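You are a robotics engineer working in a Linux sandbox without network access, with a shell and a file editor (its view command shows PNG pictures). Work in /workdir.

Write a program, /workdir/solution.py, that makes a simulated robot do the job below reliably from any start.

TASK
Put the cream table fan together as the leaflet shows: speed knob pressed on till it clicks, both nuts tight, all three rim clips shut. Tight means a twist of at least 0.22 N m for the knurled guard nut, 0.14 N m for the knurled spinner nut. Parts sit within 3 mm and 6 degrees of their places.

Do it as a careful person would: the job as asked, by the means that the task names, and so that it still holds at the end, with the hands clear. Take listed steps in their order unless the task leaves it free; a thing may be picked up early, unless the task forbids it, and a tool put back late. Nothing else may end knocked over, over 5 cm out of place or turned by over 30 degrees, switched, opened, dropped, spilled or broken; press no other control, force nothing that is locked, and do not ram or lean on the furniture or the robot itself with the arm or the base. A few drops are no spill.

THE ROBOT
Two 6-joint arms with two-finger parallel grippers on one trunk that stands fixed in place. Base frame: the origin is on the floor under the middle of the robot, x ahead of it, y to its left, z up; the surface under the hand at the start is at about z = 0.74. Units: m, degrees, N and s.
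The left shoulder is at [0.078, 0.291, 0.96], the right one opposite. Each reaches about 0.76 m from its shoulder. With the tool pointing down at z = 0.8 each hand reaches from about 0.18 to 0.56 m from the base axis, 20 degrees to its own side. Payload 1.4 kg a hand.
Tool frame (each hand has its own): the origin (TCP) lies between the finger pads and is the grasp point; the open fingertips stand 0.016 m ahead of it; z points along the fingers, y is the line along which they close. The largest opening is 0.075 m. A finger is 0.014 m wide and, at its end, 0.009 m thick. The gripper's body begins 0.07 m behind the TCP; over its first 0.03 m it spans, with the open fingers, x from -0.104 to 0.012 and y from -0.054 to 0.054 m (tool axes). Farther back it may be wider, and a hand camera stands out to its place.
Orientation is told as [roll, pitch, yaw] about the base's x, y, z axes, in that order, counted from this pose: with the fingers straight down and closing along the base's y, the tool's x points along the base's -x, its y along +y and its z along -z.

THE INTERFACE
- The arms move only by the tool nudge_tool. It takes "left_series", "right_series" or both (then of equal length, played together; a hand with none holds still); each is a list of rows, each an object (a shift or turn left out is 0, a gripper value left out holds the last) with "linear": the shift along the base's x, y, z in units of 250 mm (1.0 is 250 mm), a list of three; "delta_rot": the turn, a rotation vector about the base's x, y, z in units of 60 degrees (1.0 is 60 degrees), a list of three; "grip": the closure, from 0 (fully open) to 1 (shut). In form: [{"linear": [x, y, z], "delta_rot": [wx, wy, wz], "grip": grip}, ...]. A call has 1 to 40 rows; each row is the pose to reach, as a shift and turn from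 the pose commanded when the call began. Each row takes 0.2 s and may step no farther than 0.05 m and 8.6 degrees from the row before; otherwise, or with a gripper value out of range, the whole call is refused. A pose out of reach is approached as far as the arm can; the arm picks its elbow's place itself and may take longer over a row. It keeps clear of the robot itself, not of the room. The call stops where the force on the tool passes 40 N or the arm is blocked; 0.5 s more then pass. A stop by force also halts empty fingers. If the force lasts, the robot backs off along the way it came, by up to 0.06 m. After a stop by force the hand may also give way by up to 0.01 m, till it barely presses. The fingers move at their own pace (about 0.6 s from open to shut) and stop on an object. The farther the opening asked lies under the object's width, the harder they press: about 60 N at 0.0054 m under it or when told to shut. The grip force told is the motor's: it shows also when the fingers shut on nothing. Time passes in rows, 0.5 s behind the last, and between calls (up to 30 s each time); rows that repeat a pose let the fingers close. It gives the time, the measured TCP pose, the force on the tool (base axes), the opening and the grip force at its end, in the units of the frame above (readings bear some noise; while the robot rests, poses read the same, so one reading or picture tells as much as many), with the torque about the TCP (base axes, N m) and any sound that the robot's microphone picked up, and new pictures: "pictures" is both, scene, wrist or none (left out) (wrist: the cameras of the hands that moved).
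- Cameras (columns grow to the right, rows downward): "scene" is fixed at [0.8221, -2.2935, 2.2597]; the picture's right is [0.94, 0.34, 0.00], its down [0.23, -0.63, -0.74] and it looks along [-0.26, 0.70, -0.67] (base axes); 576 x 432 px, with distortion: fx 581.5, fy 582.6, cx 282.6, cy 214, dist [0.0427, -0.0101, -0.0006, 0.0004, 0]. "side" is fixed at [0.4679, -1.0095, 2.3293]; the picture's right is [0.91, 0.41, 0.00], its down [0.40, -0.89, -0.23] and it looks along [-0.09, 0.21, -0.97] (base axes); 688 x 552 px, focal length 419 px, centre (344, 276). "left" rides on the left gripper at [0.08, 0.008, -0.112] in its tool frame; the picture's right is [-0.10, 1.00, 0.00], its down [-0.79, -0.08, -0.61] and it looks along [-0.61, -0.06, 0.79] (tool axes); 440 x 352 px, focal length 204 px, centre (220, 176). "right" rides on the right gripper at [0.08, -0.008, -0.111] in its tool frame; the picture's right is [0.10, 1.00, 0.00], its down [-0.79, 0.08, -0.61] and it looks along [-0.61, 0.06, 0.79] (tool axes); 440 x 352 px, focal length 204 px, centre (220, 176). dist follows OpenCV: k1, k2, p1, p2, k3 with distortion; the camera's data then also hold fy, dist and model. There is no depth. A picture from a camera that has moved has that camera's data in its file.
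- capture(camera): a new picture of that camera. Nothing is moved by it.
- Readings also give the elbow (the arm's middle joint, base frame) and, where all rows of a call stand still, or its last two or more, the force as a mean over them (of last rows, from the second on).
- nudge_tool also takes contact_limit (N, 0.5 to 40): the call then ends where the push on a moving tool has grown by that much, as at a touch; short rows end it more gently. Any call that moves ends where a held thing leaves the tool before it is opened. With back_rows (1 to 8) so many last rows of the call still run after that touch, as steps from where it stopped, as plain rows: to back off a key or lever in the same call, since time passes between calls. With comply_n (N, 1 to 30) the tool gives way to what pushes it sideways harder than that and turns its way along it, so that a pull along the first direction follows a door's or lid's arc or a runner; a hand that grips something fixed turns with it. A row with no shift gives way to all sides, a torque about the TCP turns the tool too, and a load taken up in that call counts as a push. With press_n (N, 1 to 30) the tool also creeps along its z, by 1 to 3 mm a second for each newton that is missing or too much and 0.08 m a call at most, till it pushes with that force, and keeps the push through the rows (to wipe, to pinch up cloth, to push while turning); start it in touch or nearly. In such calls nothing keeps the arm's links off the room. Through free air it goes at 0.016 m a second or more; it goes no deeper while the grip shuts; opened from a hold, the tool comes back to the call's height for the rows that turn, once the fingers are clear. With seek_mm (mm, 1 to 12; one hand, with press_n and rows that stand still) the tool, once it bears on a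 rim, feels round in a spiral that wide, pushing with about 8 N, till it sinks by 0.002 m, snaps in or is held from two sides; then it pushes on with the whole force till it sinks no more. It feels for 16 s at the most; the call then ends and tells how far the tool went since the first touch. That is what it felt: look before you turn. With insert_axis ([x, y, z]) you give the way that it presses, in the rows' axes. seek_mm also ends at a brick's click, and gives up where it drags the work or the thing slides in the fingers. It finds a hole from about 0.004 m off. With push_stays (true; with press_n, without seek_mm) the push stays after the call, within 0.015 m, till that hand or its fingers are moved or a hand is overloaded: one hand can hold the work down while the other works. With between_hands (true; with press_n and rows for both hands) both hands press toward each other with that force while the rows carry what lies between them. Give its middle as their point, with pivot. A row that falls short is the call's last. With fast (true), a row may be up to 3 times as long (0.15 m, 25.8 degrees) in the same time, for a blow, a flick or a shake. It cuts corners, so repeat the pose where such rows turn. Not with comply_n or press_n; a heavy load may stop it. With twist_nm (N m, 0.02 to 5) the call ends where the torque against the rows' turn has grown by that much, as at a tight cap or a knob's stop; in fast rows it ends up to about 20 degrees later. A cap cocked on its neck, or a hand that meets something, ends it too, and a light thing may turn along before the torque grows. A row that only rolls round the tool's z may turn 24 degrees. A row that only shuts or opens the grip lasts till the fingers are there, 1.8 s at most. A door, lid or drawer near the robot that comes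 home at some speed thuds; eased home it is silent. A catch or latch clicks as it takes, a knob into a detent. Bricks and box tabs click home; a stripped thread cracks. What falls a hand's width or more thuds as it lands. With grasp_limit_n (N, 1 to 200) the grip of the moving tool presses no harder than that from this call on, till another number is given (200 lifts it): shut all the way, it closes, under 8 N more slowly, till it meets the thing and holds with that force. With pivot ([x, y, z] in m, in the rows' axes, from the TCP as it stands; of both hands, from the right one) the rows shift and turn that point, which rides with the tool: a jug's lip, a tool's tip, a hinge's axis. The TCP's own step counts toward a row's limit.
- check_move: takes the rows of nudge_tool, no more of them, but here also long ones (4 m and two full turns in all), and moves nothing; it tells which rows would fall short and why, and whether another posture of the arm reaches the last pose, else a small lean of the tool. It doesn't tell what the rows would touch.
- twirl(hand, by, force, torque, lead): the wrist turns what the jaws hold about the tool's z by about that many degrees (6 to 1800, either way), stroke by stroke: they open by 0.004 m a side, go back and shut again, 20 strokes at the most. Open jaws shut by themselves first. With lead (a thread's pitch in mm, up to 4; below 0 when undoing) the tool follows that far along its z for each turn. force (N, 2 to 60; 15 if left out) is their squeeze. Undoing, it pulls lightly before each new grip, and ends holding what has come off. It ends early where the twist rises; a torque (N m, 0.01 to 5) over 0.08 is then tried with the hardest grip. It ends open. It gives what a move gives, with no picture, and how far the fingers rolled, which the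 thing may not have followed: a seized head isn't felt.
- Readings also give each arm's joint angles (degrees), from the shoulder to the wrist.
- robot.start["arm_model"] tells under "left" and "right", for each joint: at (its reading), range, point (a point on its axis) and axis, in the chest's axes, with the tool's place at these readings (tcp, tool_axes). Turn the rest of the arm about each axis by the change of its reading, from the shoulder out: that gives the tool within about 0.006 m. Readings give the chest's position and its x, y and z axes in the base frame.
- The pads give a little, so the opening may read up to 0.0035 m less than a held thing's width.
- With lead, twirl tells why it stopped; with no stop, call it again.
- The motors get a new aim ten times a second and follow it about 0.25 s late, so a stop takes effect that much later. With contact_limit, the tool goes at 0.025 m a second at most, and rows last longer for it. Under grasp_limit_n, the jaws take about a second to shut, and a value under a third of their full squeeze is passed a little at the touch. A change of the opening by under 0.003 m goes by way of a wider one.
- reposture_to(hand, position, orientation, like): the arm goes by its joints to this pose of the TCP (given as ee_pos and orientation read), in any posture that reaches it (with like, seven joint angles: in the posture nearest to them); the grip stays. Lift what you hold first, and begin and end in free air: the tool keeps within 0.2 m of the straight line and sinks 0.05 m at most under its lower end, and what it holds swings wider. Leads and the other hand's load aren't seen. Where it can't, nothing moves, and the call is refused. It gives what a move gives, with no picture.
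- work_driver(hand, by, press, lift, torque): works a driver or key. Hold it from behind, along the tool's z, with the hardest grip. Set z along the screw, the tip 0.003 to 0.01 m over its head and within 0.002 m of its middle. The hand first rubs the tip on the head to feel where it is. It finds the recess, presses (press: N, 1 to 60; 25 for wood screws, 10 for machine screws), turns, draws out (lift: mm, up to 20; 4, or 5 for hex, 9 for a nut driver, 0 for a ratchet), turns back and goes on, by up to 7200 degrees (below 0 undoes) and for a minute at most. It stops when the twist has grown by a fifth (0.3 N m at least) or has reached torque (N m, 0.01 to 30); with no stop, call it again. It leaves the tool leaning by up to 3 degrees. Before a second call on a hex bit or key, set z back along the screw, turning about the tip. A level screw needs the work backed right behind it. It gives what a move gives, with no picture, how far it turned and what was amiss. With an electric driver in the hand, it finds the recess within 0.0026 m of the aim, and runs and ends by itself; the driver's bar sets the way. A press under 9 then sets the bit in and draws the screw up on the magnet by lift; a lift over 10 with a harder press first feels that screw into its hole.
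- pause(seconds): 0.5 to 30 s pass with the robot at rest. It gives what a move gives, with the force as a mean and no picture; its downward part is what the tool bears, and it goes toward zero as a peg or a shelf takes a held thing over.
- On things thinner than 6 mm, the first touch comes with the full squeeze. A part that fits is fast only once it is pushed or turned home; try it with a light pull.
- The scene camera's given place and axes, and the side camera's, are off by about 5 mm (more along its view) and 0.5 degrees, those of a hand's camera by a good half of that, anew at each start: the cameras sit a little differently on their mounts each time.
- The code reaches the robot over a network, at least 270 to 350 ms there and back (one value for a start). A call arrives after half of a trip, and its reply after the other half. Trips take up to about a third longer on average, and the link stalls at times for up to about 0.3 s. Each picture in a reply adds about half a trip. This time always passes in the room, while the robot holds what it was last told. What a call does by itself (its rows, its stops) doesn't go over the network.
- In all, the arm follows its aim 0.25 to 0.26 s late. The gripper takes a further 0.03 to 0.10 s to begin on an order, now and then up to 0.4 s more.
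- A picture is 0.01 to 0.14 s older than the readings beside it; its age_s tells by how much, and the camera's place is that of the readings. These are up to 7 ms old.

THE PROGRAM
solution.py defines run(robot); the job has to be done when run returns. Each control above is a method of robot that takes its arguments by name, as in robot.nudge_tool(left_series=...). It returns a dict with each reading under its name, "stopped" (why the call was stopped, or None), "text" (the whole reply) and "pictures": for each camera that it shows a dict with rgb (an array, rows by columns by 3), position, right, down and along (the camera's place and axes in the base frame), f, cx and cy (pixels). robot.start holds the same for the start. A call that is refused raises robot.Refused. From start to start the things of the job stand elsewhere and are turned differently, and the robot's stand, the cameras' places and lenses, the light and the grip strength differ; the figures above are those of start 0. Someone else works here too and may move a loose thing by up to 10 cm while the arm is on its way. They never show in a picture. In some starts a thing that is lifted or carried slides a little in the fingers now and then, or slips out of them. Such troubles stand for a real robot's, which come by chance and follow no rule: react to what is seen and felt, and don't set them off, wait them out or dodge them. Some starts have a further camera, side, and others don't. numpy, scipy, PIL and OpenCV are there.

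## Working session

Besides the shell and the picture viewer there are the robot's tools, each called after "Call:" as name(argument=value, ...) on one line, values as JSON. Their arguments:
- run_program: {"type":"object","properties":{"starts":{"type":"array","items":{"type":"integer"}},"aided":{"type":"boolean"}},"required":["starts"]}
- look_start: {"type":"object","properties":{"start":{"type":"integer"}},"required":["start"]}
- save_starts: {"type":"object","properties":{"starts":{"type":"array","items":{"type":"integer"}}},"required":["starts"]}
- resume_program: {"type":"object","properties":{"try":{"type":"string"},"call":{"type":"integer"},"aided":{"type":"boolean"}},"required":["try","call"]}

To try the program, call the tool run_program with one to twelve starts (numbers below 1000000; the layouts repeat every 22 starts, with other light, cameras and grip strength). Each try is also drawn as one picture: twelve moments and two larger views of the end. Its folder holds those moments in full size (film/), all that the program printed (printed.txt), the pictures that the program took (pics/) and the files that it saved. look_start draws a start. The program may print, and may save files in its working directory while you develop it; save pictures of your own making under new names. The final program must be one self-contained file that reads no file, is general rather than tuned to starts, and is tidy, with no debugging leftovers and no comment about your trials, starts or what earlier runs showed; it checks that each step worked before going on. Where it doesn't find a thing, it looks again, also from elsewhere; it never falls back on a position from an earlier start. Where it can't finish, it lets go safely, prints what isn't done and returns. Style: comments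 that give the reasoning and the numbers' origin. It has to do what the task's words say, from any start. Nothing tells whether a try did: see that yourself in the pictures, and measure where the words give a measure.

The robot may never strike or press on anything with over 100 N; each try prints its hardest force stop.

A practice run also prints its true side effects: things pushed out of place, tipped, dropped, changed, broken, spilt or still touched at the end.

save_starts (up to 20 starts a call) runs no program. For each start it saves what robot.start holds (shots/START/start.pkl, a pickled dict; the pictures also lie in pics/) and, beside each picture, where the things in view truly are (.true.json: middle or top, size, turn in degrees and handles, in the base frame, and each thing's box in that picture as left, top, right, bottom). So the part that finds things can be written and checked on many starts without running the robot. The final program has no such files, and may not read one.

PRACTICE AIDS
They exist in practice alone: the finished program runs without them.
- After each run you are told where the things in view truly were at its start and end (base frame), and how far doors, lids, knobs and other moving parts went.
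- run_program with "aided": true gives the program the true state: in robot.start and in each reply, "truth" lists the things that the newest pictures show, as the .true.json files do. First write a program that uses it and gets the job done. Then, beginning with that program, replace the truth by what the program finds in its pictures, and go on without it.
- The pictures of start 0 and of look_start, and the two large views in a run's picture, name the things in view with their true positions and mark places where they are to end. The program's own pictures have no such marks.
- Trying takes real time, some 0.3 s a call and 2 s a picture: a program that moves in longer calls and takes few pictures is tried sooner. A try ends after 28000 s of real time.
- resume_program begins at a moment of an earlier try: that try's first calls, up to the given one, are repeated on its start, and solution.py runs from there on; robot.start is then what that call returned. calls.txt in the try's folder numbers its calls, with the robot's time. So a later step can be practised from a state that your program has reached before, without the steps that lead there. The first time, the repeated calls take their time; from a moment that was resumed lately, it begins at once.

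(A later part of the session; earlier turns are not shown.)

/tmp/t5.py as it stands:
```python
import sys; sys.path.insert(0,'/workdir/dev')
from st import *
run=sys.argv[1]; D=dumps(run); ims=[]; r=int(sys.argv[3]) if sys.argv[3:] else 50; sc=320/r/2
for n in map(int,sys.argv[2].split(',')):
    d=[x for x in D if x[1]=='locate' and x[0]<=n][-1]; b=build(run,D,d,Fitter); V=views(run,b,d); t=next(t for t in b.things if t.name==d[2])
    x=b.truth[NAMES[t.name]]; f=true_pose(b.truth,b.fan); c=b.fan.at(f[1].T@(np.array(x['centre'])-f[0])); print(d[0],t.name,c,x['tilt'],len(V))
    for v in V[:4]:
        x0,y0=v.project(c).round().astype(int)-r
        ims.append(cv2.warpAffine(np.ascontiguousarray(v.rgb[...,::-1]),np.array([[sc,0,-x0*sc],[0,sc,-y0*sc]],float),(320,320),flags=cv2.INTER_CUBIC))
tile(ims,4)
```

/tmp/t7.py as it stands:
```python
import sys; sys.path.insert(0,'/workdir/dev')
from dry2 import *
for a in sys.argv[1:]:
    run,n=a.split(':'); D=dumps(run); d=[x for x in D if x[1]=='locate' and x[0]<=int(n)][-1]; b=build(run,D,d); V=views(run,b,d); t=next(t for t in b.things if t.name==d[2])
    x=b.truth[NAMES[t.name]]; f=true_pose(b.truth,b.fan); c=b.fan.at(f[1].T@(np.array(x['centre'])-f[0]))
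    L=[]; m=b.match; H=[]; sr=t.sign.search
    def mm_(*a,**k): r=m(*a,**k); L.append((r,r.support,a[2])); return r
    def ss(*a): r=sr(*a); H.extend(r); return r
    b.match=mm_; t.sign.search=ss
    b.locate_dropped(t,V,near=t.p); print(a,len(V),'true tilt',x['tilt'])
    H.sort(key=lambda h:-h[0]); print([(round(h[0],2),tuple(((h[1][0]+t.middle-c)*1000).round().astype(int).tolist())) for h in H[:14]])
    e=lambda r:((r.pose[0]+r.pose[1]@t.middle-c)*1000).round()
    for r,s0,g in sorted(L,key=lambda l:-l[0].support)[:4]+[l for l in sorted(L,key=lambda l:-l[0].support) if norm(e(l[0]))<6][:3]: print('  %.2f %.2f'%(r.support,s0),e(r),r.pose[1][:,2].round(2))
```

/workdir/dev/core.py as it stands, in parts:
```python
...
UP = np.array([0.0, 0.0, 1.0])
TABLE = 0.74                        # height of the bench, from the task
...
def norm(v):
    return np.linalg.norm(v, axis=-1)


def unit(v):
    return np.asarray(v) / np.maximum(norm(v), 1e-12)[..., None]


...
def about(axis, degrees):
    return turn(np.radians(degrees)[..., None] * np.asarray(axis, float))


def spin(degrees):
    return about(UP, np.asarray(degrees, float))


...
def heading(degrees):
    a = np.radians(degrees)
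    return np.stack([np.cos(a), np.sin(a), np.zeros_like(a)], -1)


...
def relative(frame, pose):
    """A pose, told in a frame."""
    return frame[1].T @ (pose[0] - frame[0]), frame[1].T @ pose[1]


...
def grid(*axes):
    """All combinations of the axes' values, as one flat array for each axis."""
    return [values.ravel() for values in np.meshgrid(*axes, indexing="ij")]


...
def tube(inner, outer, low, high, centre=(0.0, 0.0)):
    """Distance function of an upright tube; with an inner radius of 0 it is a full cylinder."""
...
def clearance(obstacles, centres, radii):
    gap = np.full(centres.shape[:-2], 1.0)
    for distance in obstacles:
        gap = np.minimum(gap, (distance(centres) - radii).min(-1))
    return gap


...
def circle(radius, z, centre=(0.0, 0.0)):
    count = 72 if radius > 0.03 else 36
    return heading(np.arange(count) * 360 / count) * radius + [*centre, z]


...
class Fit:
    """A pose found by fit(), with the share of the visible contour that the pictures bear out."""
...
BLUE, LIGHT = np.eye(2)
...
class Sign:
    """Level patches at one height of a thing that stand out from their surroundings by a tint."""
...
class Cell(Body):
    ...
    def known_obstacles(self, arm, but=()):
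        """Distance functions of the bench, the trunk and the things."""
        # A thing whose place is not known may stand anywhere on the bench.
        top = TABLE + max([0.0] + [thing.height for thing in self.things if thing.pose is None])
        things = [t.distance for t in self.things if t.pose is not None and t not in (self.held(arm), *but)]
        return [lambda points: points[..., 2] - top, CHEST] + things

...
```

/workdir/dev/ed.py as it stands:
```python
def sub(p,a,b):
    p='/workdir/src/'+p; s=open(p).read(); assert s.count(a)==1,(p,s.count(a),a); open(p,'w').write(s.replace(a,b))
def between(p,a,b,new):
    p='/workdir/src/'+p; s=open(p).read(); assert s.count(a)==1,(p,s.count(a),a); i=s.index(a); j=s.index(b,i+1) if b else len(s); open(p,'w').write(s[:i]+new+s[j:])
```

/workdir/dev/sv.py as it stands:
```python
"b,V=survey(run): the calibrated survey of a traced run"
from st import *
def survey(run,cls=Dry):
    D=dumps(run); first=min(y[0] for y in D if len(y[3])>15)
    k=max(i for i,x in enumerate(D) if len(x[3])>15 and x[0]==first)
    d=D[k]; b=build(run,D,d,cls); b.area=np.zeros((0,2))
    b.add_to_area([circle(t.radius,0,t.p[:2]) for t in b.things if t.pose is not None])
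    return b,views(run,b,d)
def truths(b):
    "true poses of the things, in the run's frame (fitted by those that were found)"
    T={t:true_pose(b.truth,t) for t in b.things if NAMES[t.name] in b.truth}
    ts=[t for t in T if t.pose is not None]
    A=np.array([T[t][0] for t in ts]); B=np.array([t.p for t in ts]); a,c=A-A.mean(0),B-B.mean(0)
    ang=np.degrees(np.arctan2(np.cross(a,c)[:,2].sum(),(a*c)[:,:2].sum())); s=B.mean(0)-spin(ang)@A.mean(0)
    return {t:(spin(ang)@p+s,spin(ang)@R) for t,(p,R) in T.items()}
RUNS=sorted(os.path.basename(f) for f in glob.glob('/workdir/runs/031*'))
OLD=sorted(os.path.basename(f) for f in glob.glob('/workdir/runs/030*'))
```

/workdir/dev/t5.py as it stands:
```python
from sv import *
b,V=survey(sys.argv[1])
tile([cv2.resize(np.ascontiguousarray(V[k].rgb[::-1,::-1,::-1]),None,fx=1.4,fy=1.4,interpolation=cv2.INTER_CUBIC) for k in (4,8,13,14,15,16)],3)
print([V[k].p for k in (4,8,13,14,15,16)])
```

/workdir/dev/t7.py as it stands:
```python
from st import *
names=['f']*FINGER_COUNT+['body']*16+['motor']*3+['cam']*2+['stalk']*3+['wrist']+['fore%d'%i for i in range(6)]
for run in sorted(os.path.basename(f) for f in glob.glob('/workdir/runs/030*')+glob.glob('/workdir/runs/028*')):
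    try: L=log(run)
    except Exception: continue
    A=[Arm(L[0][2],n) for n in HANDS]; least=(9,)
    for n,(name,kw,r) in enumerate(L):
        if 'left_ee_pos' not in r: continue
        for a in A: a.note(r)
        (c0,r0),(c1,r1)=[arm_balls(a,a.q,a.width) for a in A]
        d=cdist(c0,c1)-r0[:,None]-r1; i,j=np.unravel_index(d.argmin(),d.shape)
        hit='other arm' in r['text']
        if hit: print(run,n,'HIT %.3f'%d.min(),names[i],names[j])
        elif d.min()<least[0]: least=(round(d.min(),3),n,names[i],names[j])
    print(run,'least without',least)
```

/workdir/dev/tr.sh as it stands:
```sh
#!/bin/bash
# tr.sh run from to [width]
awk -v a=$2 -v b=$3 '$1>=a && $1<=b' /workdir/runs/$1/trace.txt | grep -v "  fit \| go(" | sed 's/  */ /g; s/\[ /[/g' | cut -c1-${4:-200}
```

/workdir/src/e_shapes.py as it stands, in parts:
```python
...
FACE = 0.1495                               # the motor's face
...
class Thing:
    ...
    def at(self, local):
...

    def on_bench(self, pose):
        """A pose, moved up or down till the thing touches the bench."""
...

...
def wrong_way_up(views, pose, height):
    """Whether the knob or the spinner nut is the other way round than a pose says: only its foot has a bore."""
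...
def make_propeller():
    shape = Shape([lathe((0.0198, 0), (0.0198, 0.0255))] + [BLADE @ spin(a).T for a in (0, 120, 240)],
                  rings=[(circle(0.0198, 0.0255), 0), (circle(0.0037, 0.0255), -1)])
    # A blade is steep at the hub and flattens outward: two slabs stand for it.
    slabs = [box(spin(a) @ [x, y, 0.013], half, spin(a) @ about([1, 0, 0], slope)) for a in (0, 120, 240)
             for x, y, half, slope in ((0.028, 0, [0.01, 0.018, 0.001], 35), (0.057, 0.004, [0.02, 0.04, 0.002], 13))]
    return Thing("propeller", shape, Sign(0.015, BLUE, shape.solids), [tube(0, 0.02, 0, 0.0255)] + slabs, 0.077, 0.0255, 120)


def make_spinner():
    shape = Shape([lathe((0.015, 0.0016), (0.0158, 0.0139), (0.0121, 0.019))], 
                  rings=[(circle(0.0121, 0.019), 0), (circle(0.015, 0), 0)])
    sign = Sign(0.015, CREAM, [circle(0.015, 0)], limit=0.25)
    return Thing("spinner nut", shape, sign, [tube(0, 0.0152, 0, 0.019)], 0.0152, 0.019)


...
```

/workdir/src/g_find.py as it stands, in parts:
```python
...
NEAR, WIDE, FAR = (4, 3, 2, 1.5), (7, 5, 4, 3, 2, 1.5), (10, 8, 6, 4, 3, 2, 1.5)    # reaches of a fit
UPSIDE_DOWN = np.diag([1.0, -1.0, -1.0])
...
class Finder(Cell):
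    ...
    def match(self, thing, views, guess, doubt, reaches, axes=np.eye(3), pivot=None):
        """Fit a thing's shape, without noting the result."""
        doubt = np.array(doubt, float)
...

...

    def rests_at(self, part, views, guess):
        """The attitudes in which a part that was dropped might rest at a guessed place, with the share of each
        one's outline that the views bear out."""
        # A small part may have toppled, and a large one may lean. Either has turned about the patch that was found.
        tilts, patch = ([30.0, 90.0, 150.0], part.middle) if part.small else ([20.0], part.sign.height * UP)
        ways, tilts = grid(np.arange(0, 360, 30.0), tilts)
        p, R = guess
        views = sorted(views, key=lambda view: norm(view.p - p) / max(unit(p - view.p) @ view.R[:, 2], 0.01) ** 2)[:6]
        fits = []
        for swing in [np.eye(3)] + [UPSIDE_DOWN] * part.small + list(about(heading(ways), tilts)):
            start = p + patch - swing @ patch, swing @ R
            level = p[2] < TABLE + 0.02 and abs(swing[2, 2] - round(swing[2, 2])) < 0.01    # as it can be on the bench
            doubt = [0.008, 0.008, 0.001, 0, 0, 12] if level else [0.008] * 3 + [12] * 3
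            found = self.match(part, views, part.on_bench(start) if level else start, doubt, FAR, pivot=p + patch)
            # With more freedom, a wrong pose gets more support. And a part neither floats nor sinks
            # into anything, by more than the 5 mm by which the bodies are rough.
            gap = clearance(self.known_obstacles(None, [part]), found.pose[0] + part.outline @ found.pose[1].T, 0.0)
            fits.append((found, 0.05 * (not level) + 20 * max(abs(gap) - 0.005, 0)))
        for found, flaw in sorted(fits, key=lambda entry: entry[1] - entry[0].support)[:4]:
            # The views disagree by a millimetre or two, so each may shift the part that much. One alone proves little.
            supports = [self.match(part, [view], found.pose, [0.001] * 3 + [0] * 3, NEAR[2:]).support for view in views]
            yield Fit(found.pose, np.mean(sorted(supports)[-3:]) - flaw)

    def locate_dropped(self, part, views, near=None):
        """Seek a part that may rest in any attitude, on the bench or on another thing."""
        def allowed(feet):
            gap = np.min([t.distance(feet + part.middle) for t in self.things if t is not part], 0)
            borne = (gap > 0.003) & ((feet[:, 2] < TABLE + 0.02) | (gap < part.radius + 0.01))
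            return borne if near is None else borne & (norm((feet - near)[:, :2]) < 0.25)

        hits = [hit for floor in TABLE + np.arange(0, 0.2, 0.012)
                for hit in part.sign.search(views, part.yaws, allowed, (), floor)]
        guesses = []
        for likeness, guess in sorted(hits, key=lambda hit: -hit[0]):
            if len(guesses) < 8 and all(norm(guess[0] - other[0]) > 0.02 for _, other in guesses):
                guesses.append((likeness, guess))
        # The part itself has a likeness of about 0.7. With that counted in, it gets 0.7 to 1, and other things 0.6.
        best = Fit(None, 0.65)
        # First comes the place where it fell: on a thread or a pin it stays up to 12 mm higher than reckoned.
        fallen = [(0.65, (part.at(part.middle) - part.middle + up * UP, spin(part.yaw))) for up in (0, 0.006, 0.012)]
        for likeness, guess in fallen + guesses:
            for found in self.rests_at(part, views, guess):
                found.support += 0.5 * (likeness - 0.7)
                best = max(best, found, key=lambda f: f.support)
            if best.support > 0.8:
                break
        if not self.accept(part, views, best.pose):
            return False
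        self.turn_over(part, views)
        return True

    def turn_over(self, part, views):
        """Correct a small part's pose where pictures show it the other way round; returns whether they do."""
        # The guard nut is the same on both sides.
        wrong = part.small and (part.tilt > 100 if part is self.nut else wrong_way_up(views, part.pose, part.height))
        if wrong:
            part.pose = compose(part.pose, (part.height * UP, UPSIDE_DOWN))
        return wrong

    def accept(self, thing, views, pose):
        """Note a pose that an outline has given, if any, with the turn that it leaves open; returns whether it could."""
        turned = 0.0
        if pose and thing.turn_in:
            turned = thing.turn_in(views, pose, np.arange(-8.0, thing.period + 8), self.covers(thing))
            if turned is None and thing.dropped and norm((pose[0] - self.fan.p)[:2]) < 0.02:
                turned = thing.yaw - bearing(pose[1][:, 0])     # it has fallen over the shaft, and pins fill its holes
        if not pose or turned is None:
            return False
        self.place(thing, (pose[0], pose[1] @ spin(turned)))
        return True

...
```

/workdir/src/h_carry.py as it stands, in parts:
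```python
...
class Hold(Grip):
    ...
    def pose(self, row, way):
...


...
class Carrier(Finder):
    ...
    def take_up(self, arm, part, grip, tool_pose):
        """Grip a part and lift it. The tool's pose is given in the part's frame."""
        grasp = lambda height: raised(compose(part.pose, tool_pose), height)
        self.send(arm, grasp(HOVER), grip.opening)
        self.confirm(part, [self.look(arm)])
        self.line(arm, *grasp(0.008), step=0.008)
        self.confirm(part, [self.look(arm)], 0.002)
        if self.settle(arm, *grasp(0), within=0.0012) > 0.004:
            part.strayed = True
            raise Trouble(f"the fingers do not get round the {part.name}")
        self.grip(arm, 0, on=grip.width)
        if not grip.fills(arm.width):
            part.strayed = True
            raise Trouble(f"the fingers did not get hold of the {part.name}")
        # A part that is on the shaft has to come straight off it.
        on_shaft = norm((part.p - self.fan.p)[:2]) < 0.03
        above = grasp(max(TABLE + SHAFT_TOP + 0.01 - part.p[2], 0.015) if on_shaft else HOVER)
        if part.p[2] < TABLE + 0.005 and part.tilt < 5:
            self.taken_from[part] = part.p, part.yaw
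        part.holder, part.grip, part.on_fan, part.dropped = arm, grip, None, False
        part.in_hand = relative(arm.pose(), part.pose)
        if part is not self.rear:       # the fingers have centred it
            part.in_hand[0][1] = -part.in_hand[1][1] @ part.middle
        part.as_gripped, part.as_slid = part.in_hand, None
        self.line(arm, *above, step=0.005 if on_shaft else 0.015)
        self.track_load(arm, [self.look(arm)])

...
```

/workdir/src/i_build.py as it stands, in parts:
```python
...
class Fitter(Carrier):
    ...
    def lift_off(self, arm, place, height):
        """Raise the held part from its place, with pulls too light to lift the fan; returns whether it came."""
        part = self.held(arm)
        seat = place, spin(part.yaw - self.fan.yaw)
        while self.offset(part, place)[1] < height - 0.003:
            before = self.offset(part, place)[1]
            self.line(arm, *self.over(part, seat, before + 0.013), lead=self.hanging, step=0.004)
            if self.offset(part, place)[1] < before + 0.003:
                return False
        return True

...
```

```bash
cd /workdir; export OMP_NUM_THREADS=1 OPENBLAS_NUM_THREADS=1; for a in "272 257 40" "267 355 40" "265 190 110" "273 560 130"; do set -- $a; grep "locate_dropped" runs/044_start$1/trace.txt | tail -4 | tr -s ' ' | cut -c1-150; done; python3 /tmp/t5.py 044_start272 257 30; cp pics/a.png /tmp/p1.png;  python3 /tmp/t5.py 044_start265 195 110; cp pics/a.png /tmp/p2.png; python3 -c "
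import cv2,numpy as np
cv2.imwrite('pics/a.png',np.vstack([cv2.imread('/tmp/p%d.png'%i) for i in (1,2)]))"; dev/tr.sh 044_start267 232 312 170 | grep -v "  fit \|go(\|watch(" | head -60
```

```text
 177 397 locate_dropped(propeller,(v,v,v,v)) -> True [486.7 -84.8 908.7] y76.3 t0.4 cpu32
 257 584 locate_dropped(spinner nut,(v,v,v,v)) -> True [494.7 -86.6 943.9] y123.4 t55.1 cpu25
 283 666 locate_dropped(spinner nut,(v,v,v,v)) -> False [494.8 -87.7 944.4] y123.8 t55.1 cpu24
 355 822 locate_dropped(spinner nut,(v,v,v,v,v,v,v)) -> True [492.4 -79.8 942.6] y168.7 t49.7 cpu51
 354 923 locate_dropped(spinner nut,(v,v,v,v)) -> False [ 566.1 -127.4 903.1] y16.6 t0.4 cpu28
 428 1083 locate_dropped(spinner nut,(v,v,v,v,v,v,v)) -> False [ 566.1 -127.4 903.1] y16.6 t0.4 cpu47
 443 1146 locate_dropped(spinner nut,(v,v,v,v)) -> False [ 566.1 -127.4 903.1] y16.6 t0.4 cpu29
 517 1308 locate_dropped(spinner nut,(v,v,v,v,v,v,v)) -> False [ 566.1 -127.4 903.1] y16.6 t0.4 cpu48
 189 428 locate_dropped(propeller,(v,v,v,v)) -> False [442.6 -52.4 914.7] y-33.3 t0.7 cpu34
 261 590 locate_dropped(propeller,(v,v,v,v,v,v,v)) -> False [442.6 -52.4 914.7] y-33.3 t0.7 cpu53
 276 653 locate_dropped(propeller,(v,v,v,v)) -> False [442.6 -52.4 914.7] y-33.3 t0.7 cpu35
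 346 813 locate_dropped(propeller,(v,v,v,v,v,v,v)) -> False [442.6 -52.4 914.7] y-33.3 t0.7 cpu54
 545 1306 locate_dropped(front guard,(v,v,v,v)) -> False [502.4 -90.7 930.7] y70.2 t1.3 cpu23
 620 1461 locate_dropped(front guard,(v,v,v,v,v,v,v)) -> False [502.4 -90.7 930.7] y70.2 t1.3 cpu42
 635 1523 locate_dropped(front guard,(v,v,v,v)) -> False [502.4 -90.7 930.7] y70.2 t1.3 cpu24
 707 1678 locate_dropped(front guard,(v,v,v,v,v,v,v)) -> False [502.4 -90.7 930.7] y70.2 t1.3 cpu42
257 spinner nut [ 0.487 -0.083  0.952] 0 4
189 propeller [ 0.443 -0.048  0.955] 44 4
 232 502 TRUTH guard nut fresh [0.534, 0.074, 0.747] z [0.74, 0.755] yaw 104.0 tilt 0 from fan [-169. 137.6 7. ]
 232 502 fit_propeller()
 232 502 plan_drag(f) -> Drag(0.65 left [56. 0.] [-77.8 77.8 0. ]) cpu3
 232 502 drag(Drag(0.65 left [56. 0.] [-77.8 77.8 0. ]))
 232 502 touch(left,.,propeller,[0.056 0. 0.011],0.007,f)
 233 509 grip(left,0,30) -> {} w0.0 F44.3 
 237 517 refit(propeller,(v),(0.004,0.004,0.001,0,0,3),(8,6,4,3,2,1.5)) -> True [725.1 -41. 739.5] y88.4 t0.0 err[-1.8 4.5 -0.5] y-0.2 tt0 
 237 517 confirm(propeller,(v)) -> None [725.1 -41. 739.5] y88.4 t0.0 err[-1.8 4.5 -0.5] y-0.2 tt0 
 239 523 settle(left,[0.717 0.016 0.771],.) -> 0.001237 
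 241 528 lean_on(left,4) -> {} p[716.7 15.7 760. ] F[-0.4, 1.9, 4.3] 
 243 536 lean_on(left) -> {} p[632.9 93.6 764.9] F[-0.9, 0.2, 1.0] 
 245 539 refit(propeller,(v),(0.006,0.006,0.001,0,0,4),(10,8,6,4,3,2,1.5)) -> True [639.8 32.9 740.5] y86.5 t0.0 err[-0. 2.8 0.5] y-0.2 tt0 
 245 539 plan_drag(f) -> Drag(0.84 left [56. 0.] [-26. 15. 0.]) cpu9
 245 539 shift(guard nut,f)
 245 539 stroke_ease(guard nut,[0. 0. 0.151]) -> (100,{}) 
 245 539 relay(guard nut,f,right)
 245 539 pick(guard nut,Plan(1.51 right row7 way7 turn310))
 251 567 refit(guard nut,(v),(0.004,0.004,0.001,0,0,3),(8,6,4,3,2,1.5)) -> True [535.9 87.8 740.3] y0.0 t0.0 err[0.8 0.7 0.3] tt0 
 251 567 confirm(guard nut,(v)) -> None [535.9 87.8 740.3] y0.0 t0.0 err[0.8 0.7 0.3] tt0 
 254 571 refit(guard nut,(v),(0.002,0.002,0.001,0,0,3),(8,6,4,3,2,1.5)) -> True [536.1 88.6 739.7] y0.0 t0.0 err[0.9 1.5 -0.3] tt0 
 254 571 confirm(guard nut,(v),0.002) -> None [536.1 88.6 739.7] y0.0 t0.0 err[0.9 1.5 -0.3] tt0 
 257 581 settle(right,[0.534 0.083 0.76 ],.) -> 0.00104 
 258 583 grip(right,0) -> {} w43.2 F57.4 
 261 586 track_load(right,(v)) -> None [534.2 87.6 776.1] y-0.2 t0.6 err[1. 2.5 0.1] tt1 
 261 586 set_down(right,([0.62 -0.3 0.74],.))
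 267 602 lean_on(right) -> {} p[616.1 -303.4 757.7] F[1.8, -0.1, 0.8] 
 268 603 grip(right,0.0682) -> {} w68.2 F0.1 
 269 605 = -> True cpu6
 269 605 = -> True cpu6
 269 605 plan_drag(f) -> Drag(0.84 left [56. 0.] [-26. 15. 0.]) cpu10
 269 605 drag(Drag(0.84 left [56. 0.] [-26. 15. 0.]))
 269 605 touch(left,.,propeller,[0.056 0. 0.011],0.007,f)
 275 628 refit(propeller,(v),(0.004,0.004,0.001,0,0,3),(8,6,4,3,2,1.5)) -> True [638.6 34.5 740.6] y87.0 t0.0 err[-1.2 4.4 0.6] y0.4 tt0 
 275 628 confirm(propeller,(v)) -> None [638.6 34.5 740.6] y87.0 t0.0 err[-1.2 4.4 0.6] y0.4 tt0 
 278 637 settle(left,[0.635 0.091 0.772],.) -> 0.001154 
 280 641 lean_on(left,4) -> {} p[638.8 88.7 765.2] F[-1.4, 1.1, 4.3] 
 282 646 lean_on(left) -> {} p[604.7 108. 762.4] F[-2.1, 2.3, 0.9] 
 284 649 refit(propeller,(v),(0.006,0.006,0.001,0,0,4),(10,8,6,4,3,2,1.5)) -> False [604.5 53.8 740.6] y87.0 t0.0 err[-8.8 6.4 0.6] y-24.6 tt0 
 284 649 find_again(propeller)
 304 691 locate(propeller,(v,v,v,v)) -> True [610.9 50.7 739.7] y111.1 t0.0 
 304 691 FOUND propeller [610.9 50.7 752.5] tilt 0 from fan [-88.7 162.5 11.1]
 305 691 TRUTH propeller fresh [0.611, 0.032, 0.753] z [0.74, 0.766] yaw -16.0 tilt 0 from fan [-84.9 162.3 13. ]
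 305 691 plan_drag(f) -> None cpu12
 305 691 put_on(propeller,[0. 0. 0.169],None,0.0495,0.0335)
 305 691 fetch(propeller,{},None)
 305 691 relay(propeller,f,right)
 305 691 = -> False 
 305 691 make_room(propeller,f,right)
 305 691 shift(front guard,f)
 305 691 relay(front guard,f,right)
 305 691 = -> False 
 305 691 = -> False 
 305 691 = -> False 
 305 691 XX fetch no hand could carry the propeller to the fan from where it was
 305 691 XX put_on no hand could carry the propeller to the fan from where it was
 305 691 XX fit_propeller no hand could carry the propeller to the fan from where it was
 306 691 clear_hands()
 306 691 fit_propeller()
 306 691 plan_drag(f) -> None cpu12
 306 691 put_on(propeller,[0. 0. 0.169],None,0.0495,0.0335)
```

View /workdir/pics/a.png

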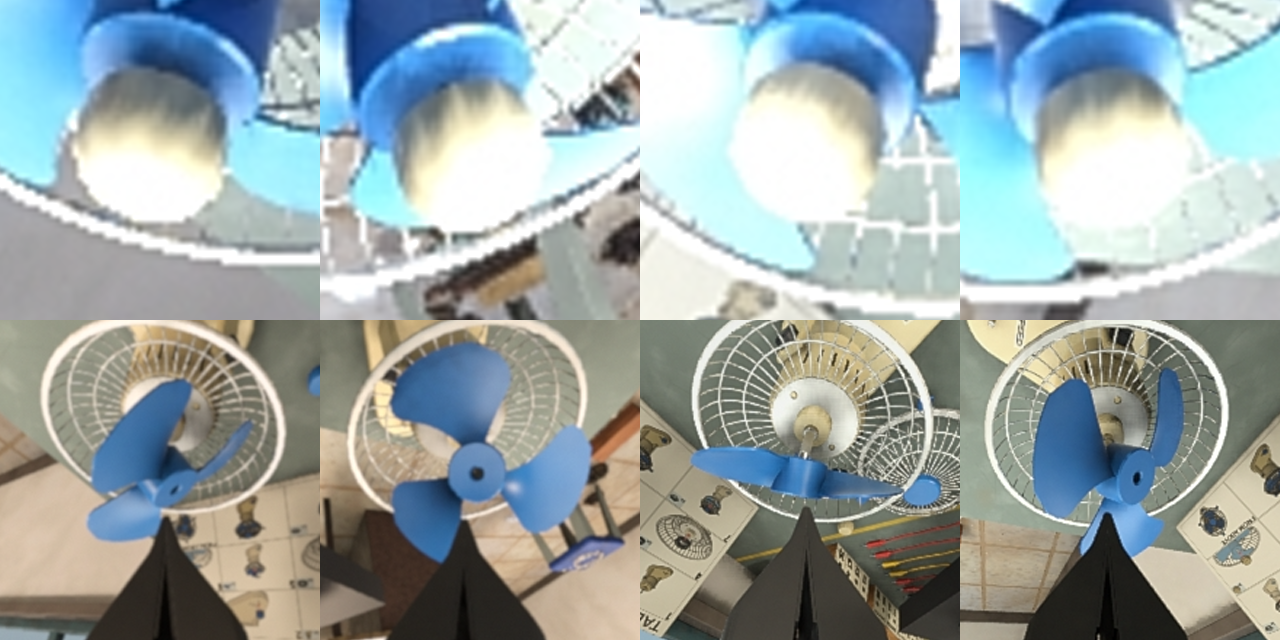

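```bash
cd /workdir; cat dev/dry2.py dev/st.py; cat dev/all22.txt; dev/tr.sh 044_start272 355 374 170 | grep -v "go(\|watch(" | grep -v "  fit .* at " | head -50
```

```text
"dry2.py RUN[:seed] ...: kinematic dry run from a run's real stock; a seed moves one part by up to 10 cm"
import sys; sys.path.insert(0,'/workdir/dev')
from st import *
def stock(run):
    D=dumps(run); n=next(int(l.split()[0]) for l in open(folder(run)+'/trace.txt') if 'fit_knob()' in l)
    b=build(run,D,next(d for d in D if d[0]>n))
    for a in b.arms: put(a,(np.array([0.28,0.38*a.side,1.04]),tool(15*a.side,22))); a.width=OPEN
    return b
def move(b,seed,t=None):
    r=np.random.default_rng(seed); t=t or b.things[1+r.integers(6)]
    for _ in range(200):
        p=t.p+r.uniform(0.04,0.1)*heading(r.uniform(0,360))
        if b.space(t,p[None])[0]>0.0: break
    else: return
    b.out+=' [%s %s]'%(t.name,((p-t.p)*1000).round()[:2]); t.pose=(p,t.pose[1]); b.add_to_area([circle(0.012,0,p[:2])])
if __name__=="__main__":
  core.fit=lambda *a,**k:Fit(None,0)
  for a in sys.argv[1:]:
    b=stock(a.split(':')[0]); t0=time.time()
    if ':' in a: move(b,int(a.split(':')[1]))
    try:
        for step in (b.fit_knob,b.fit_rear_guard,b.fit_guard_nut,b.fit_propeller,b.fit_spinner,b.fit_front_guard,b.shut_clips,b.clear_hands): step()
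    except Trouble as e: b.out+=' !!! '+str(e)
    print(a,b.out,'| %d calls %d pics %ds'%(b.calls,b.pics,time.time()-t0),flush=True)
"states from dump.pkl: D=dumps(run); b=build(run,entry,cls); views(run,b,entry)"
import sys,pickle,glob,os; sys.path.insert(0,'/workdir/dev')
from dry import *
from again import log,folder,tile,numbers,show
def dumps(run):
    D=[]; f=open(folder(run)+'/dump.pkl','rb')
    while True:
        try: D.append(pickle.load(f))
        except Exception: return D
def at(D,n,name=None,kind=None): return [d for d in D if d[0]<=n and name in(None,d[2]) and kind in(None,d[1])][-1]
_L={}
def LOG(run):
    if run not in _L: _L[run]=log(run)
    return _L[run]
class Start:
    Refused=ZeroDivisionError
    def __init__(s,run):
        s.start=dict(LOG(run)[0][2]); s.start['pictures']={c:dict(p,rgb=np.zeros((352,440,3),np.uint8)) for c,p in s.start['pictures'].items()}
def build(run,D,d,cls=Dry):
    b=cls(Start(run)); s=d[6]
    for a,(ch,err,q,tr,read,w) in zip(b.arms,s['arms']):
        a.levelled=Chain(*ch); a.set_errors(err); a.q,a.trailing,a.read,a.width=q,tr,read,w; a.aim=read
    for t in b.things:
        t.pose,h,t.in_hand,t.on_fan,t.strayed=s['things'][t.name][:5]; t.grip=b.holds.get(t); t.holder=h and getattr(b,h); t.as_gripped=t.in_hand; t.as_slid=None
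    b.area=s['area']; f=folder(run)+'/clutter.npy'
    if os.path.exists(f): b.clutter=relief_distance(np.load(f).astype('f4'))
    b.truth,b.frame=s['truth'],s['frame']
    return b
def picture(run,n,hand):
    L=LOG(run); k=numbers(run)[sum(bool(x[2]['pictures']) for x in L[:n])]
    return cv2.imread(folder(run)+f'/pics/{k}_{hand}.png')[...,::-1].copy()
def views(run,b,d):
    out=[]
    for s in d[3]:
        v=View.__new__(View); v.__dict__.update(s); v.arm=getattr(b,s['hand']); v.rgb=picture(run,s['n'],s['hand']); v._levels=v._covered=None; out.append(v)
    return out
import core; core.fit=fit
034_start22 034_start1 034_start134 034_start135 038_start158 034_start137 034_start138 034_start139 034_start140 034_start31 038_start164
038_start165 034_start144 038_start167 038_start168 038_start169 038_start170 038_start171 038_start128 038_start173 038_start174 038_start131
 355 822 locate_dropped(spinner nut,(v,v,v,v,v,v,v)) -> True [492.4 -79.8 942.6] y168.7 t49.7 cpu51
 355 822 FOUND spinner nut [487. -84.7 948.7] tilt 50 from fan [0. -0.6 208.3]
 356 822 TRUTH spinner nut fresh [0.475, -0.079, 0.952] z [0.942, 0.961] yaw 40.0 tilt 0 from fan [-0.7 0.4 212. ]
 356 822 pick_out(spinner nut)
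 357 858 grip(right,0.0422,30) -> {} w42.5 F0.1 
 360 863 refit(spinner nut,(v),(0.004,0.004,0.001,0,0,3),(8,6,4,3,2,1.5)) -> True [492.4 -79.8 942.6] y168.7 t49.7 err[5.4 3.8 0.6] tt0 
 360 863 confirm(spinner nut,(v)) -> None [492.4 -79.8 942.6] y168.7 t49.7 err[5.4 3.8 0.6] tt0 
 362 866 refit(spinner nut,(v),(0.002,0.002,0.001,0,0,3),(8,6,4,3,2,1.5)) -> True [493. -79.9 942.7] y166.9 t49.7 err[6. 3.7 0.7] tt0 
 362 866 confirm(spinner nut,(v),0.002) -> None [493. -79.9 942.7] y166.9 t49.7 err[6. 3.7 0.7] tt0 
 364 873 settle(right,[0.482 -0.088 0.96 ],.) -> 0.0008168 
 365 874 grip(right,0) -> {} w31.6 F56.5 
 367 876 XX track_load the spinner nut has shifted in the fingers
 367 876 XX pick_out the spinner nut has shifted in the fingers
 368 876 TRUTH spinner nut fresh [0.475, -0.08, 0.965] z [0.955, 0.975] yaw 40.0 tilt 0 from fan [-0. -0.3 225. ]
 368 876 clear_hands()
 368 876 lift_off(right,[0. 0.006 0.215],0.009641)
 368 876 XX lift_off the right hand cannot reach [0.495 -0.077 0.99 ]
 368 876 XX clear_hands the right hand cannot reach [0.495 -0.077 0.99 ]
 369 876 TRUTH spinner nut fresh [0.475, -0.08, 0.965] z [0.955, 0.975] yaw 40.0 tilt 0 from fan [-0. -0.3 225. ]
 369 876 clear_hands()
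 369 876 lift_off(right,[0. 0.006 0.215],0.009641)
 369 876 XX lift_off the right hand cannot reach [0.495 -0.077 0.99 ]
 369 876 XX clear_hands the right hand cannot reach [0.495 -0.077 0.99 ]
 370 876 TRUTH spinner nut fresh [0.475, -0.08, 0.965] z [0.955, 0.975] yaw 40.0 tilt 0 from fan [-0. -0.3 225. ]
 370 876 clear_hands()
 370 876 lift_off(right,[0. 0.006 0.215],0.009641)
 370 876 XX lift_off the right hand cannot reach [0.495 -0.077 0.99 ]
 370 876 XX clear_hands the right hand cannot reach [0.495 -0.077 0.99 ]
 371 876 TRUTH spinner nut fresh [0.475, -0.08, 0.965] z [0.955, 0.975] yaw 40.0 tilt 0 from fan [-0. -0.3 225. ]
 371 876 clear_hands()
 371 876 lift_off(right,[0. 0.006 0.215],0.009641)
 371 876 XX lift_off the right hand cannot reach [0.495 -0.077 0.99 ]
 371 876 XX clear_hands the right hand cannot reach [0.495 -0.077 0.99 ]
 372 876 TRUTH spinner nut fresh [0.475, -0.08, 0.965] z [0.955, 0.975] yaw 40.0 tilt 0 from fan [-0. -0.3 225. ]
 372 876 clear_hands()
 372 876 lift_off(right,[0. 0.006 0.215],0.009641)
 372 876 XX lift_off the right hand cannot reach [0.495 -0.077 0.99 ]
 372 876 XX clear_hands the right hand cannot reach [0.495 -0.077 0.99 ]
 373 876 TRUTH spinner nut fresh [0.475, -0.08, 0.965] z [0.956, 0.975] yaw 40.0 tilt 0 from fan [-0. -0.3 225. ]
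 373 876 clear_hands()
 373 876 lift_off(right,[0. 0.006 0.215],0.009641)
 373 876 XX lift_off the right hand cannot reach [0.495 -0.077 0.99 ]
 373 876 XX clear_hands the right hand cannot reach [0.495 -0.077 0.99 ]
 374 876 TRUTH spinner nut fresh [0.475, -0.08, 0.965] z [0.956, 0.975] yaw 40.0 tilt 0 from fan [-0. -0.3 225. ]
 374 876 RESULT failed spinner nut
```

```bash
cd /workdir; export OMP_NUM_THREADS=1 OPENBLAS_NUM_THREADS=1; (python3 /tmp/t7.py 044_start273:545 > /tmp/o1 2>&1 & python3 dev/lost.py 044_start273:545 044_start267:354 > /tmp/o2 2>&1; wait); cat /tmp/o1 /tmp/o2; dev/tr.sh 044_start273 531 545 200 | grep "fit front" | sort -k6 -r | head -5;  python3 /tmp/t5.py 044_start273 545 130
```

```text
044_start273:545 4 true tilt 0
[(np.float64(0.82), (-189, -137, -170)), (np.float64(0.8), (-181, -119, -158)), (np.float64(0.78), (-171, -104, -146)), (np.float64(0.74), (-14, 1, -2)), (np.float64(0.73), (-164, -87, -134)), (np.float64(0.7), (-156, -67, -122)), (np.float64(0.68), (-146, -49, -110)), (np.float64(0.66), (-136, 191, -182)), (np.float64(0.66), (11, 56, -74)), (np.float64(0.64), (64, -239, -170)), (np.float64(0.64), (-131, 176, -170)), (np.float64(0.64), (-16, 53, -50)), (np.float64(0.64), (-139, -34, -98)), (np.float64(0.63), (-26, 51, -38))]
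  0.73 0.73 [-1. -0. -2.] [-0.02  0.01  1.  ]
  0.62 0.62 [-1.  1. -2.] [-0.02  0.01  1.  ]
  0.59 0.59 [-0. -0. -2.] [-0.02  0.01  1.  ]
  0.55 0.55 [-1.  1. -2.] [-0.02  0.01  1.  ]
  0.73 0.73 [-1. -0. -2.] [-0.02  0.01  1.  ]
  0.62 0.62 [-1.  1. -2.] [-0.02  0.01  1.  ]
  0.59 0.59 [-0. -0. -2.] [-0.02  0.01  1.  ]
044_start273 545 front guard seen 4/4 none [ 3. -0.  8.] tilt 1/0 true 0.62 (0.60) false 0.16 (0.10) 22s
044_start267 354 spinner nut seen 4/4 none [  2.   1. -41.] tilt 0/0 true 0.00 (0.00) false 0.58 (0.60) 27s
545 front guard [ 0.499 -0.091  0.95 ] 0 4
```

View /workdir/pics/a.png

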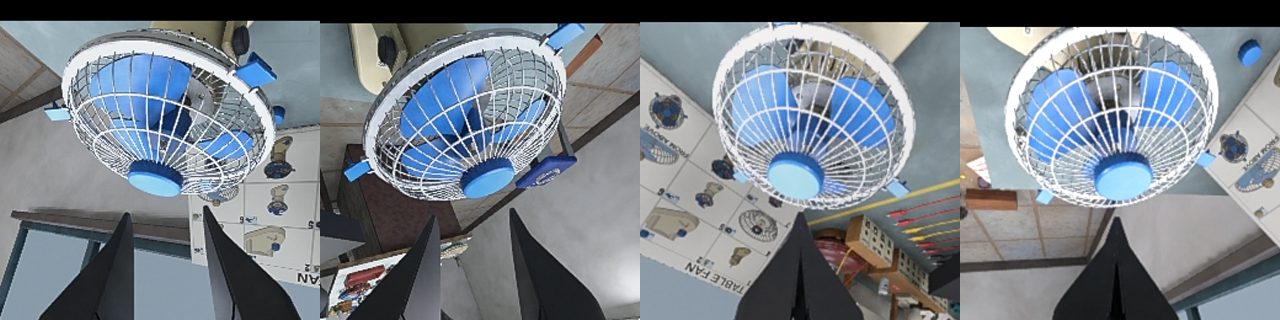

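```bash
cd /workdir; export OMP_NUM_THREADS=1 OPENBLAS_NUM_THREADS=1; cat > /tmp/e1.py <<'EOF'
import sys; sys.path.insert(0,'dev')
from ed import *
between('g_find.py','    def rests_at(','    def locate_dropped(','''    def on_shaft(self, point, within):
        return norm((point - self.fan.p)[:2]) < within and point[2] > TABLE + FACE - 0.01

    def rests_at(self, part, views, guess):
        """The attitudes in which a part that was dropped might rest at a guessed place, with the share of each
        one's outline that the views bear out."""
        # A small part may have toppled, and a large one may lean. Either has turned about the patch that was found.
        tilts, patch = ([30.0, 90.0, 150.0], part.middle) if part.small else ([20.0, 45.0], part.sign.height * UP)
        ways, tilts = grid(np.arange(0, 360, 30.0), tilts)
        p, R = guess
        views = sorted(views, key=lambda view: norm(view.p - p) / max(unit(p - view.p) @ view.R[:, 2], 0.01) ** 2)[:6]
        fits = []
        for swing in [np.eye(3)] + [UPSIDE_DOWN] * part.small + list(about(heading(ways), tilts)):
            start = p + patch - swing @ patch, swing @ R
            level = p[2] < TABLE + 0.02 and abs(swing[2, 2] - round(swing[2, 2])) < 0.01    # as it can be on the bench
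            doubt = [0.008, 0.008, 0.001, 0, 0, 12] if level else [0.008] * 3 + [12] * 3
            found = self.match(part, views, part.on_bench(start) if level else start, doubt, FAR, pivot=p + patch)
            middle = found.pose[0] + found.pose[1] @ part.middle
            if part.small and self.on_shaft(middle, 0.007):     # only upright does a nut stay there
                level, found = True, self.match(part, views, (middle - part.middle, R), [0.002] * 3 + [0] * 3, NEAR)
            # With more freedom, a wrong pose gets more support. And a part neither floats nor sinks
            # into anything, by more than the 5 mm by which the bodies are rough.
            points = found.pose[0] + np.r_[part.outline, [0 * UP] * (part is not self.front)] @ found.pose[1].T
            gap = clearance(self.known_obstacles(None, [part]), points, 0.0)
            fits.append((found, 0.05 * (not level) + 20 * max(abs(gap) - 0.005, 0)))
        for found, flaw in sorted(fits, key=lambda entry: entry[1] - entry[0].support)[:4]:
            # The views disagree by a millimetre or two, so each may shift the part that much. One alone proves little.
            supports = [self.match(part, [view], found.pose, [0.001] * 3 + [0] * 3, NEAR[2:]).support for view in views]
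            yield Fit(found.pose, np.mean(sorted(supports)[-3:]) - flaw)

'''.replace("np.r_[part.outline, [0 * UP] * (part is not self.front)]","np.r_[part.outline, circle(0.004, 0)] @ found.pose[1].T if part in (self.propeller, self.spinner) else part.outline").replace("            points = found.pose[0] + np.r_[part.outline, circle(0.004, 0)] @ found.pose[1].T if part in (self.propeller, self.spinner) else part.outline @ found.pose[1].T\n            gap = clearance(self.known_obstacles(None, [part]), points, 0.0)","            gap = clearance(self.known_obstacles(None, [part]), found.pose[0] + part.outline @ found.pose[1].T, 0.0)"))
sub('g_find.py','''        # The part itself has a likeness of about 0.7. With that counted in, it gets 0.7 to 1, and other things 0.6.
        best = Fit(None, 0.65)
        # First comes the place where it fell: on a thread or a pin it stays up to 12 mm higher than reckoned.
        fallen = [(0.65, (part.at(part.middle) - part.middle + up * UP, spin(part.yaw))) for up in (0, 0.006, 0.012)]
''','''        # The part itself has a likeness of about 0.7. With that counted in, it gets 0.65 to 1, and other things
        # up to 0.6 for a small part and 0.3 for a large one.
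        best = Fit(None, 0.65 if part.small else 0.5)
        # First comes the place where it fell: caught on a thread or a pin, it stays higher than reckoned.
        fallen = [(0.65, (part.at(part.middle) - part.middle + up * UP, spin(part.yaw))) for up in (0, 0.007, 0.02)]
''')
sub('g_find.py','''        wrong = part.small and (part.tilt > 100 if part is self.nut else wrong_way_up(views, part.pose, part.height))
''','''        if not part.small or self.on_shaft(part.at(part.middle), 0.007):
            return False
        wrong = part.tilt > 100 if part is self.nut else wrong_way_up(views, part.pose, part.height)
''')
sub('g_find.py','''        # The guard nut is the same on both sides.
        if not part.small or self.on_shaft(part.at(part.middle), 0.007):
            return False
''','''        if not part.small or self.on_shaft(part.at(part.middle), 0.007):
            return False
        # The guard nut is the same on both sides.
''')
sub('g_find.py','norm((pose[0] - self.fan.p)[:2]) < 0.02:','self.on_shaft(pose[0], 0.02):')
sub('h_carry.py','on_shaft = norm((part.p - self.fan.p)[:2]) < 0.03','on_shaft = self.on_shaft(part.p, 0.03)')
sub('i_build.py','''        seat = place, spin(part.yaw - self.fan.yaw)
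''','''        seat = place, spin(part.yaw - self.fan.yaw) if part.tilt < 10 else relative(self.fan.pose, part.pose)[1]
''')
sub('e_shapes.py','''Sign(0.015, BLUE, shape.solids), [tube(0, 0.02, 0, 0.0255)] + slabs, 0.077, 0.0255, 120)''','''Sign(0.015, BLUE, shape.solids), [tube(0, 0.02, 0, 0.0255)] + slabs, 0.077, 0.0255, 120,
                 extra=[circle(0.008, 0)[::4]])''')
sub('e_shapes.py','''sign, [tube(0, 0.0152, 0, 0.019)], 0.0152, 0.019)''','''sign, [tube(0, 0.0152, 0, 0.019)], 0.0152, 0.019, extra=[circle(0.005, 0)[::6]])''')
EOF
python3 /tmp/e1.py; sed -n '/def rests_at/,/def locate_dropped/p' src/g_find.py | tail -16; python3 dev/mk.py dev; (python3 dev/lost.py 044_start273:545 044_start267:354 044_start272:257,283 044_start266 > /tmp/o1 2>&1 & python3 dev/lost.py 044_start265:189,276 043_start259:525,610 044_start274 > /tmp/o2 2>&1; wait); cat /tmp/o1 /tmp/o2
```

```text
            level = p[2] < TABLE + 0.02 and abs(swing[2, 2] - round(swing[2, 2])) < 0.01    # as it can be on the bench
            doubt = [0.008, 0.008, 0.001, 0, 0, 12] if level else [0.008] * 3 + [12] * 3
            found = self.match(part, views, part.on_bench(start) if level else start, doubt, FAR, pivot=p + patch)
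            middle = found.pose[0] + found.pose[1] @ part.middle
            if part.small and self.on_shaft(middle, 0.007):     # only upright does a nut stay there
                level, found = True, self.match(part, views, (middle - part.middle, R), [0.002] * 3 + [0] * 3, NEAR)
            # With more freedom, a wrong pose gets more support. And a part neither floats nor sinks
            # into anything, by more than the 5 mm by which the bodies are rough.
            gap = clearance(self.known_obstacles(None, [part]), found.pose[0] + part.outline @ found.pose[1].T, 0.0)
            fits.append((found, 0.05 * (not level) + 20 * max(abs(gap) - 0.005, 0)))
        for found, flaw in sorted(fits, key=lambda entry: entry[1] - entry[0].support)[:4]:
            # The views disagree by a millimetre or two, so each may shift the part that much. One alone proves little.
            supports = [self.match(part, [view], found.pose, [0.001] * 3 + [0] * 3, NEAR[2:]).support for view in views]
            yield Fit(found.pose, np.mean(sorted(supports)[-3:]) - flaw)

    def locate_dropped(self, part, views, near=None):
044_start273 545 front guard seen 4/4 OK  [-2.  1. -2.] tilt 1/0 true 0.62 (0.60) false 0.26 (0.29) 40s
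044_start267 354 spinner nut seen 4/4 none [  2.   1. -41.] tilt 0/0 true 0.00 (0.00) false 0.54 (0.57) 30s
044_start272 257 spinner nut seen 4/4 OK  [-1. -2. -2.] tilt 0/0 true 0.81 (0.84) false 0.00 (0.00) 6s
044_start272 283 spinner nut seen 4/4 OK  [-1. -2. -2.] tilt 0/0 true 0.67 (0.70) false 0.41 (0.51) 28s
044_start266 106 rear guard seen 4/4 OK  [-0. -1.  0.] tilt 20/20 true 0.84 (0.86) false 0.00 (0.00) 9s
044_start266 237 spinner nut seen 4/4 OK  [ 1. -1. -4.] tilt 0/0 true 0.82 (0.85) false 0.00 (0.00) 6s
044_start266 278 spinner nut seen 4/4 OK  [ 0. -1. -3.] tilt 0/0 true 0.81 (0.83) false 0.00 (0.00) 6s
044_start265 189 propeller seen 4/4 OK  [ 1.  3. -6.] tilt 43/44 true 0.66 (0.69) false 0.26 (0.29) 55s
044_start265 276 propeller seen 4/4 OK  [ 1.  2. -6.] tilt 43/44 true 0.68 (0.70) false 0.27 (0.30) 53s
043_start259 525 propeller seen 4/4 none [ -3.  -7. -27.] tilt 1/42 true 0.43 (0.46) false 0.37 (0.40) 51s
043_start259 610 propeller seen 4/4 none [ -3.  -7. -27.] tilt 1/42 true 0.42 (0.45) false 0.38 (0.40) 50s
044_start274 177 propeller seen 4/4 OK  [ 3.  5. -1.] tilt 13/13 true 0.73 (0.74) false 0.36 (0.38) 51s
044_start274 263 spinner nut seen 3/4 OK  [ 1.  1. -0.] tilt 90/89 true 0.91 (0.88) false 0.71 (0.74) 12s
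044_start274 277 spinner nut seen 7/8 OK  [ 1. -0.  0.] tilt 90/89 true 0.88 (0.91) false 0.00 (0.00) 5s
044_start274 309 spinner nut seen 4/4 OK  [-1. -0. -1.] tilt 0/0 true 0.91 (0.94) false 0.00 (0.00) 4s
044_start274 356 spinner nut seen 4/4 OK  [ 1. -0. -2.] tilt 0/0 true 0.94 (0.97) false 0.00 (0.00) 5s
044_start274 394 spinner nut seen 4/4 OK  [ 0.  0. -0.] tilt 0/0 true 0.87 (0.90) false 0.00 (0.00) 4s
044_start274 424 front guard seen 4/4 OK  [1. 1. 0.] tilt 0/0 true 1.04 (0.93) false 0.21 (0.23) 18s
```

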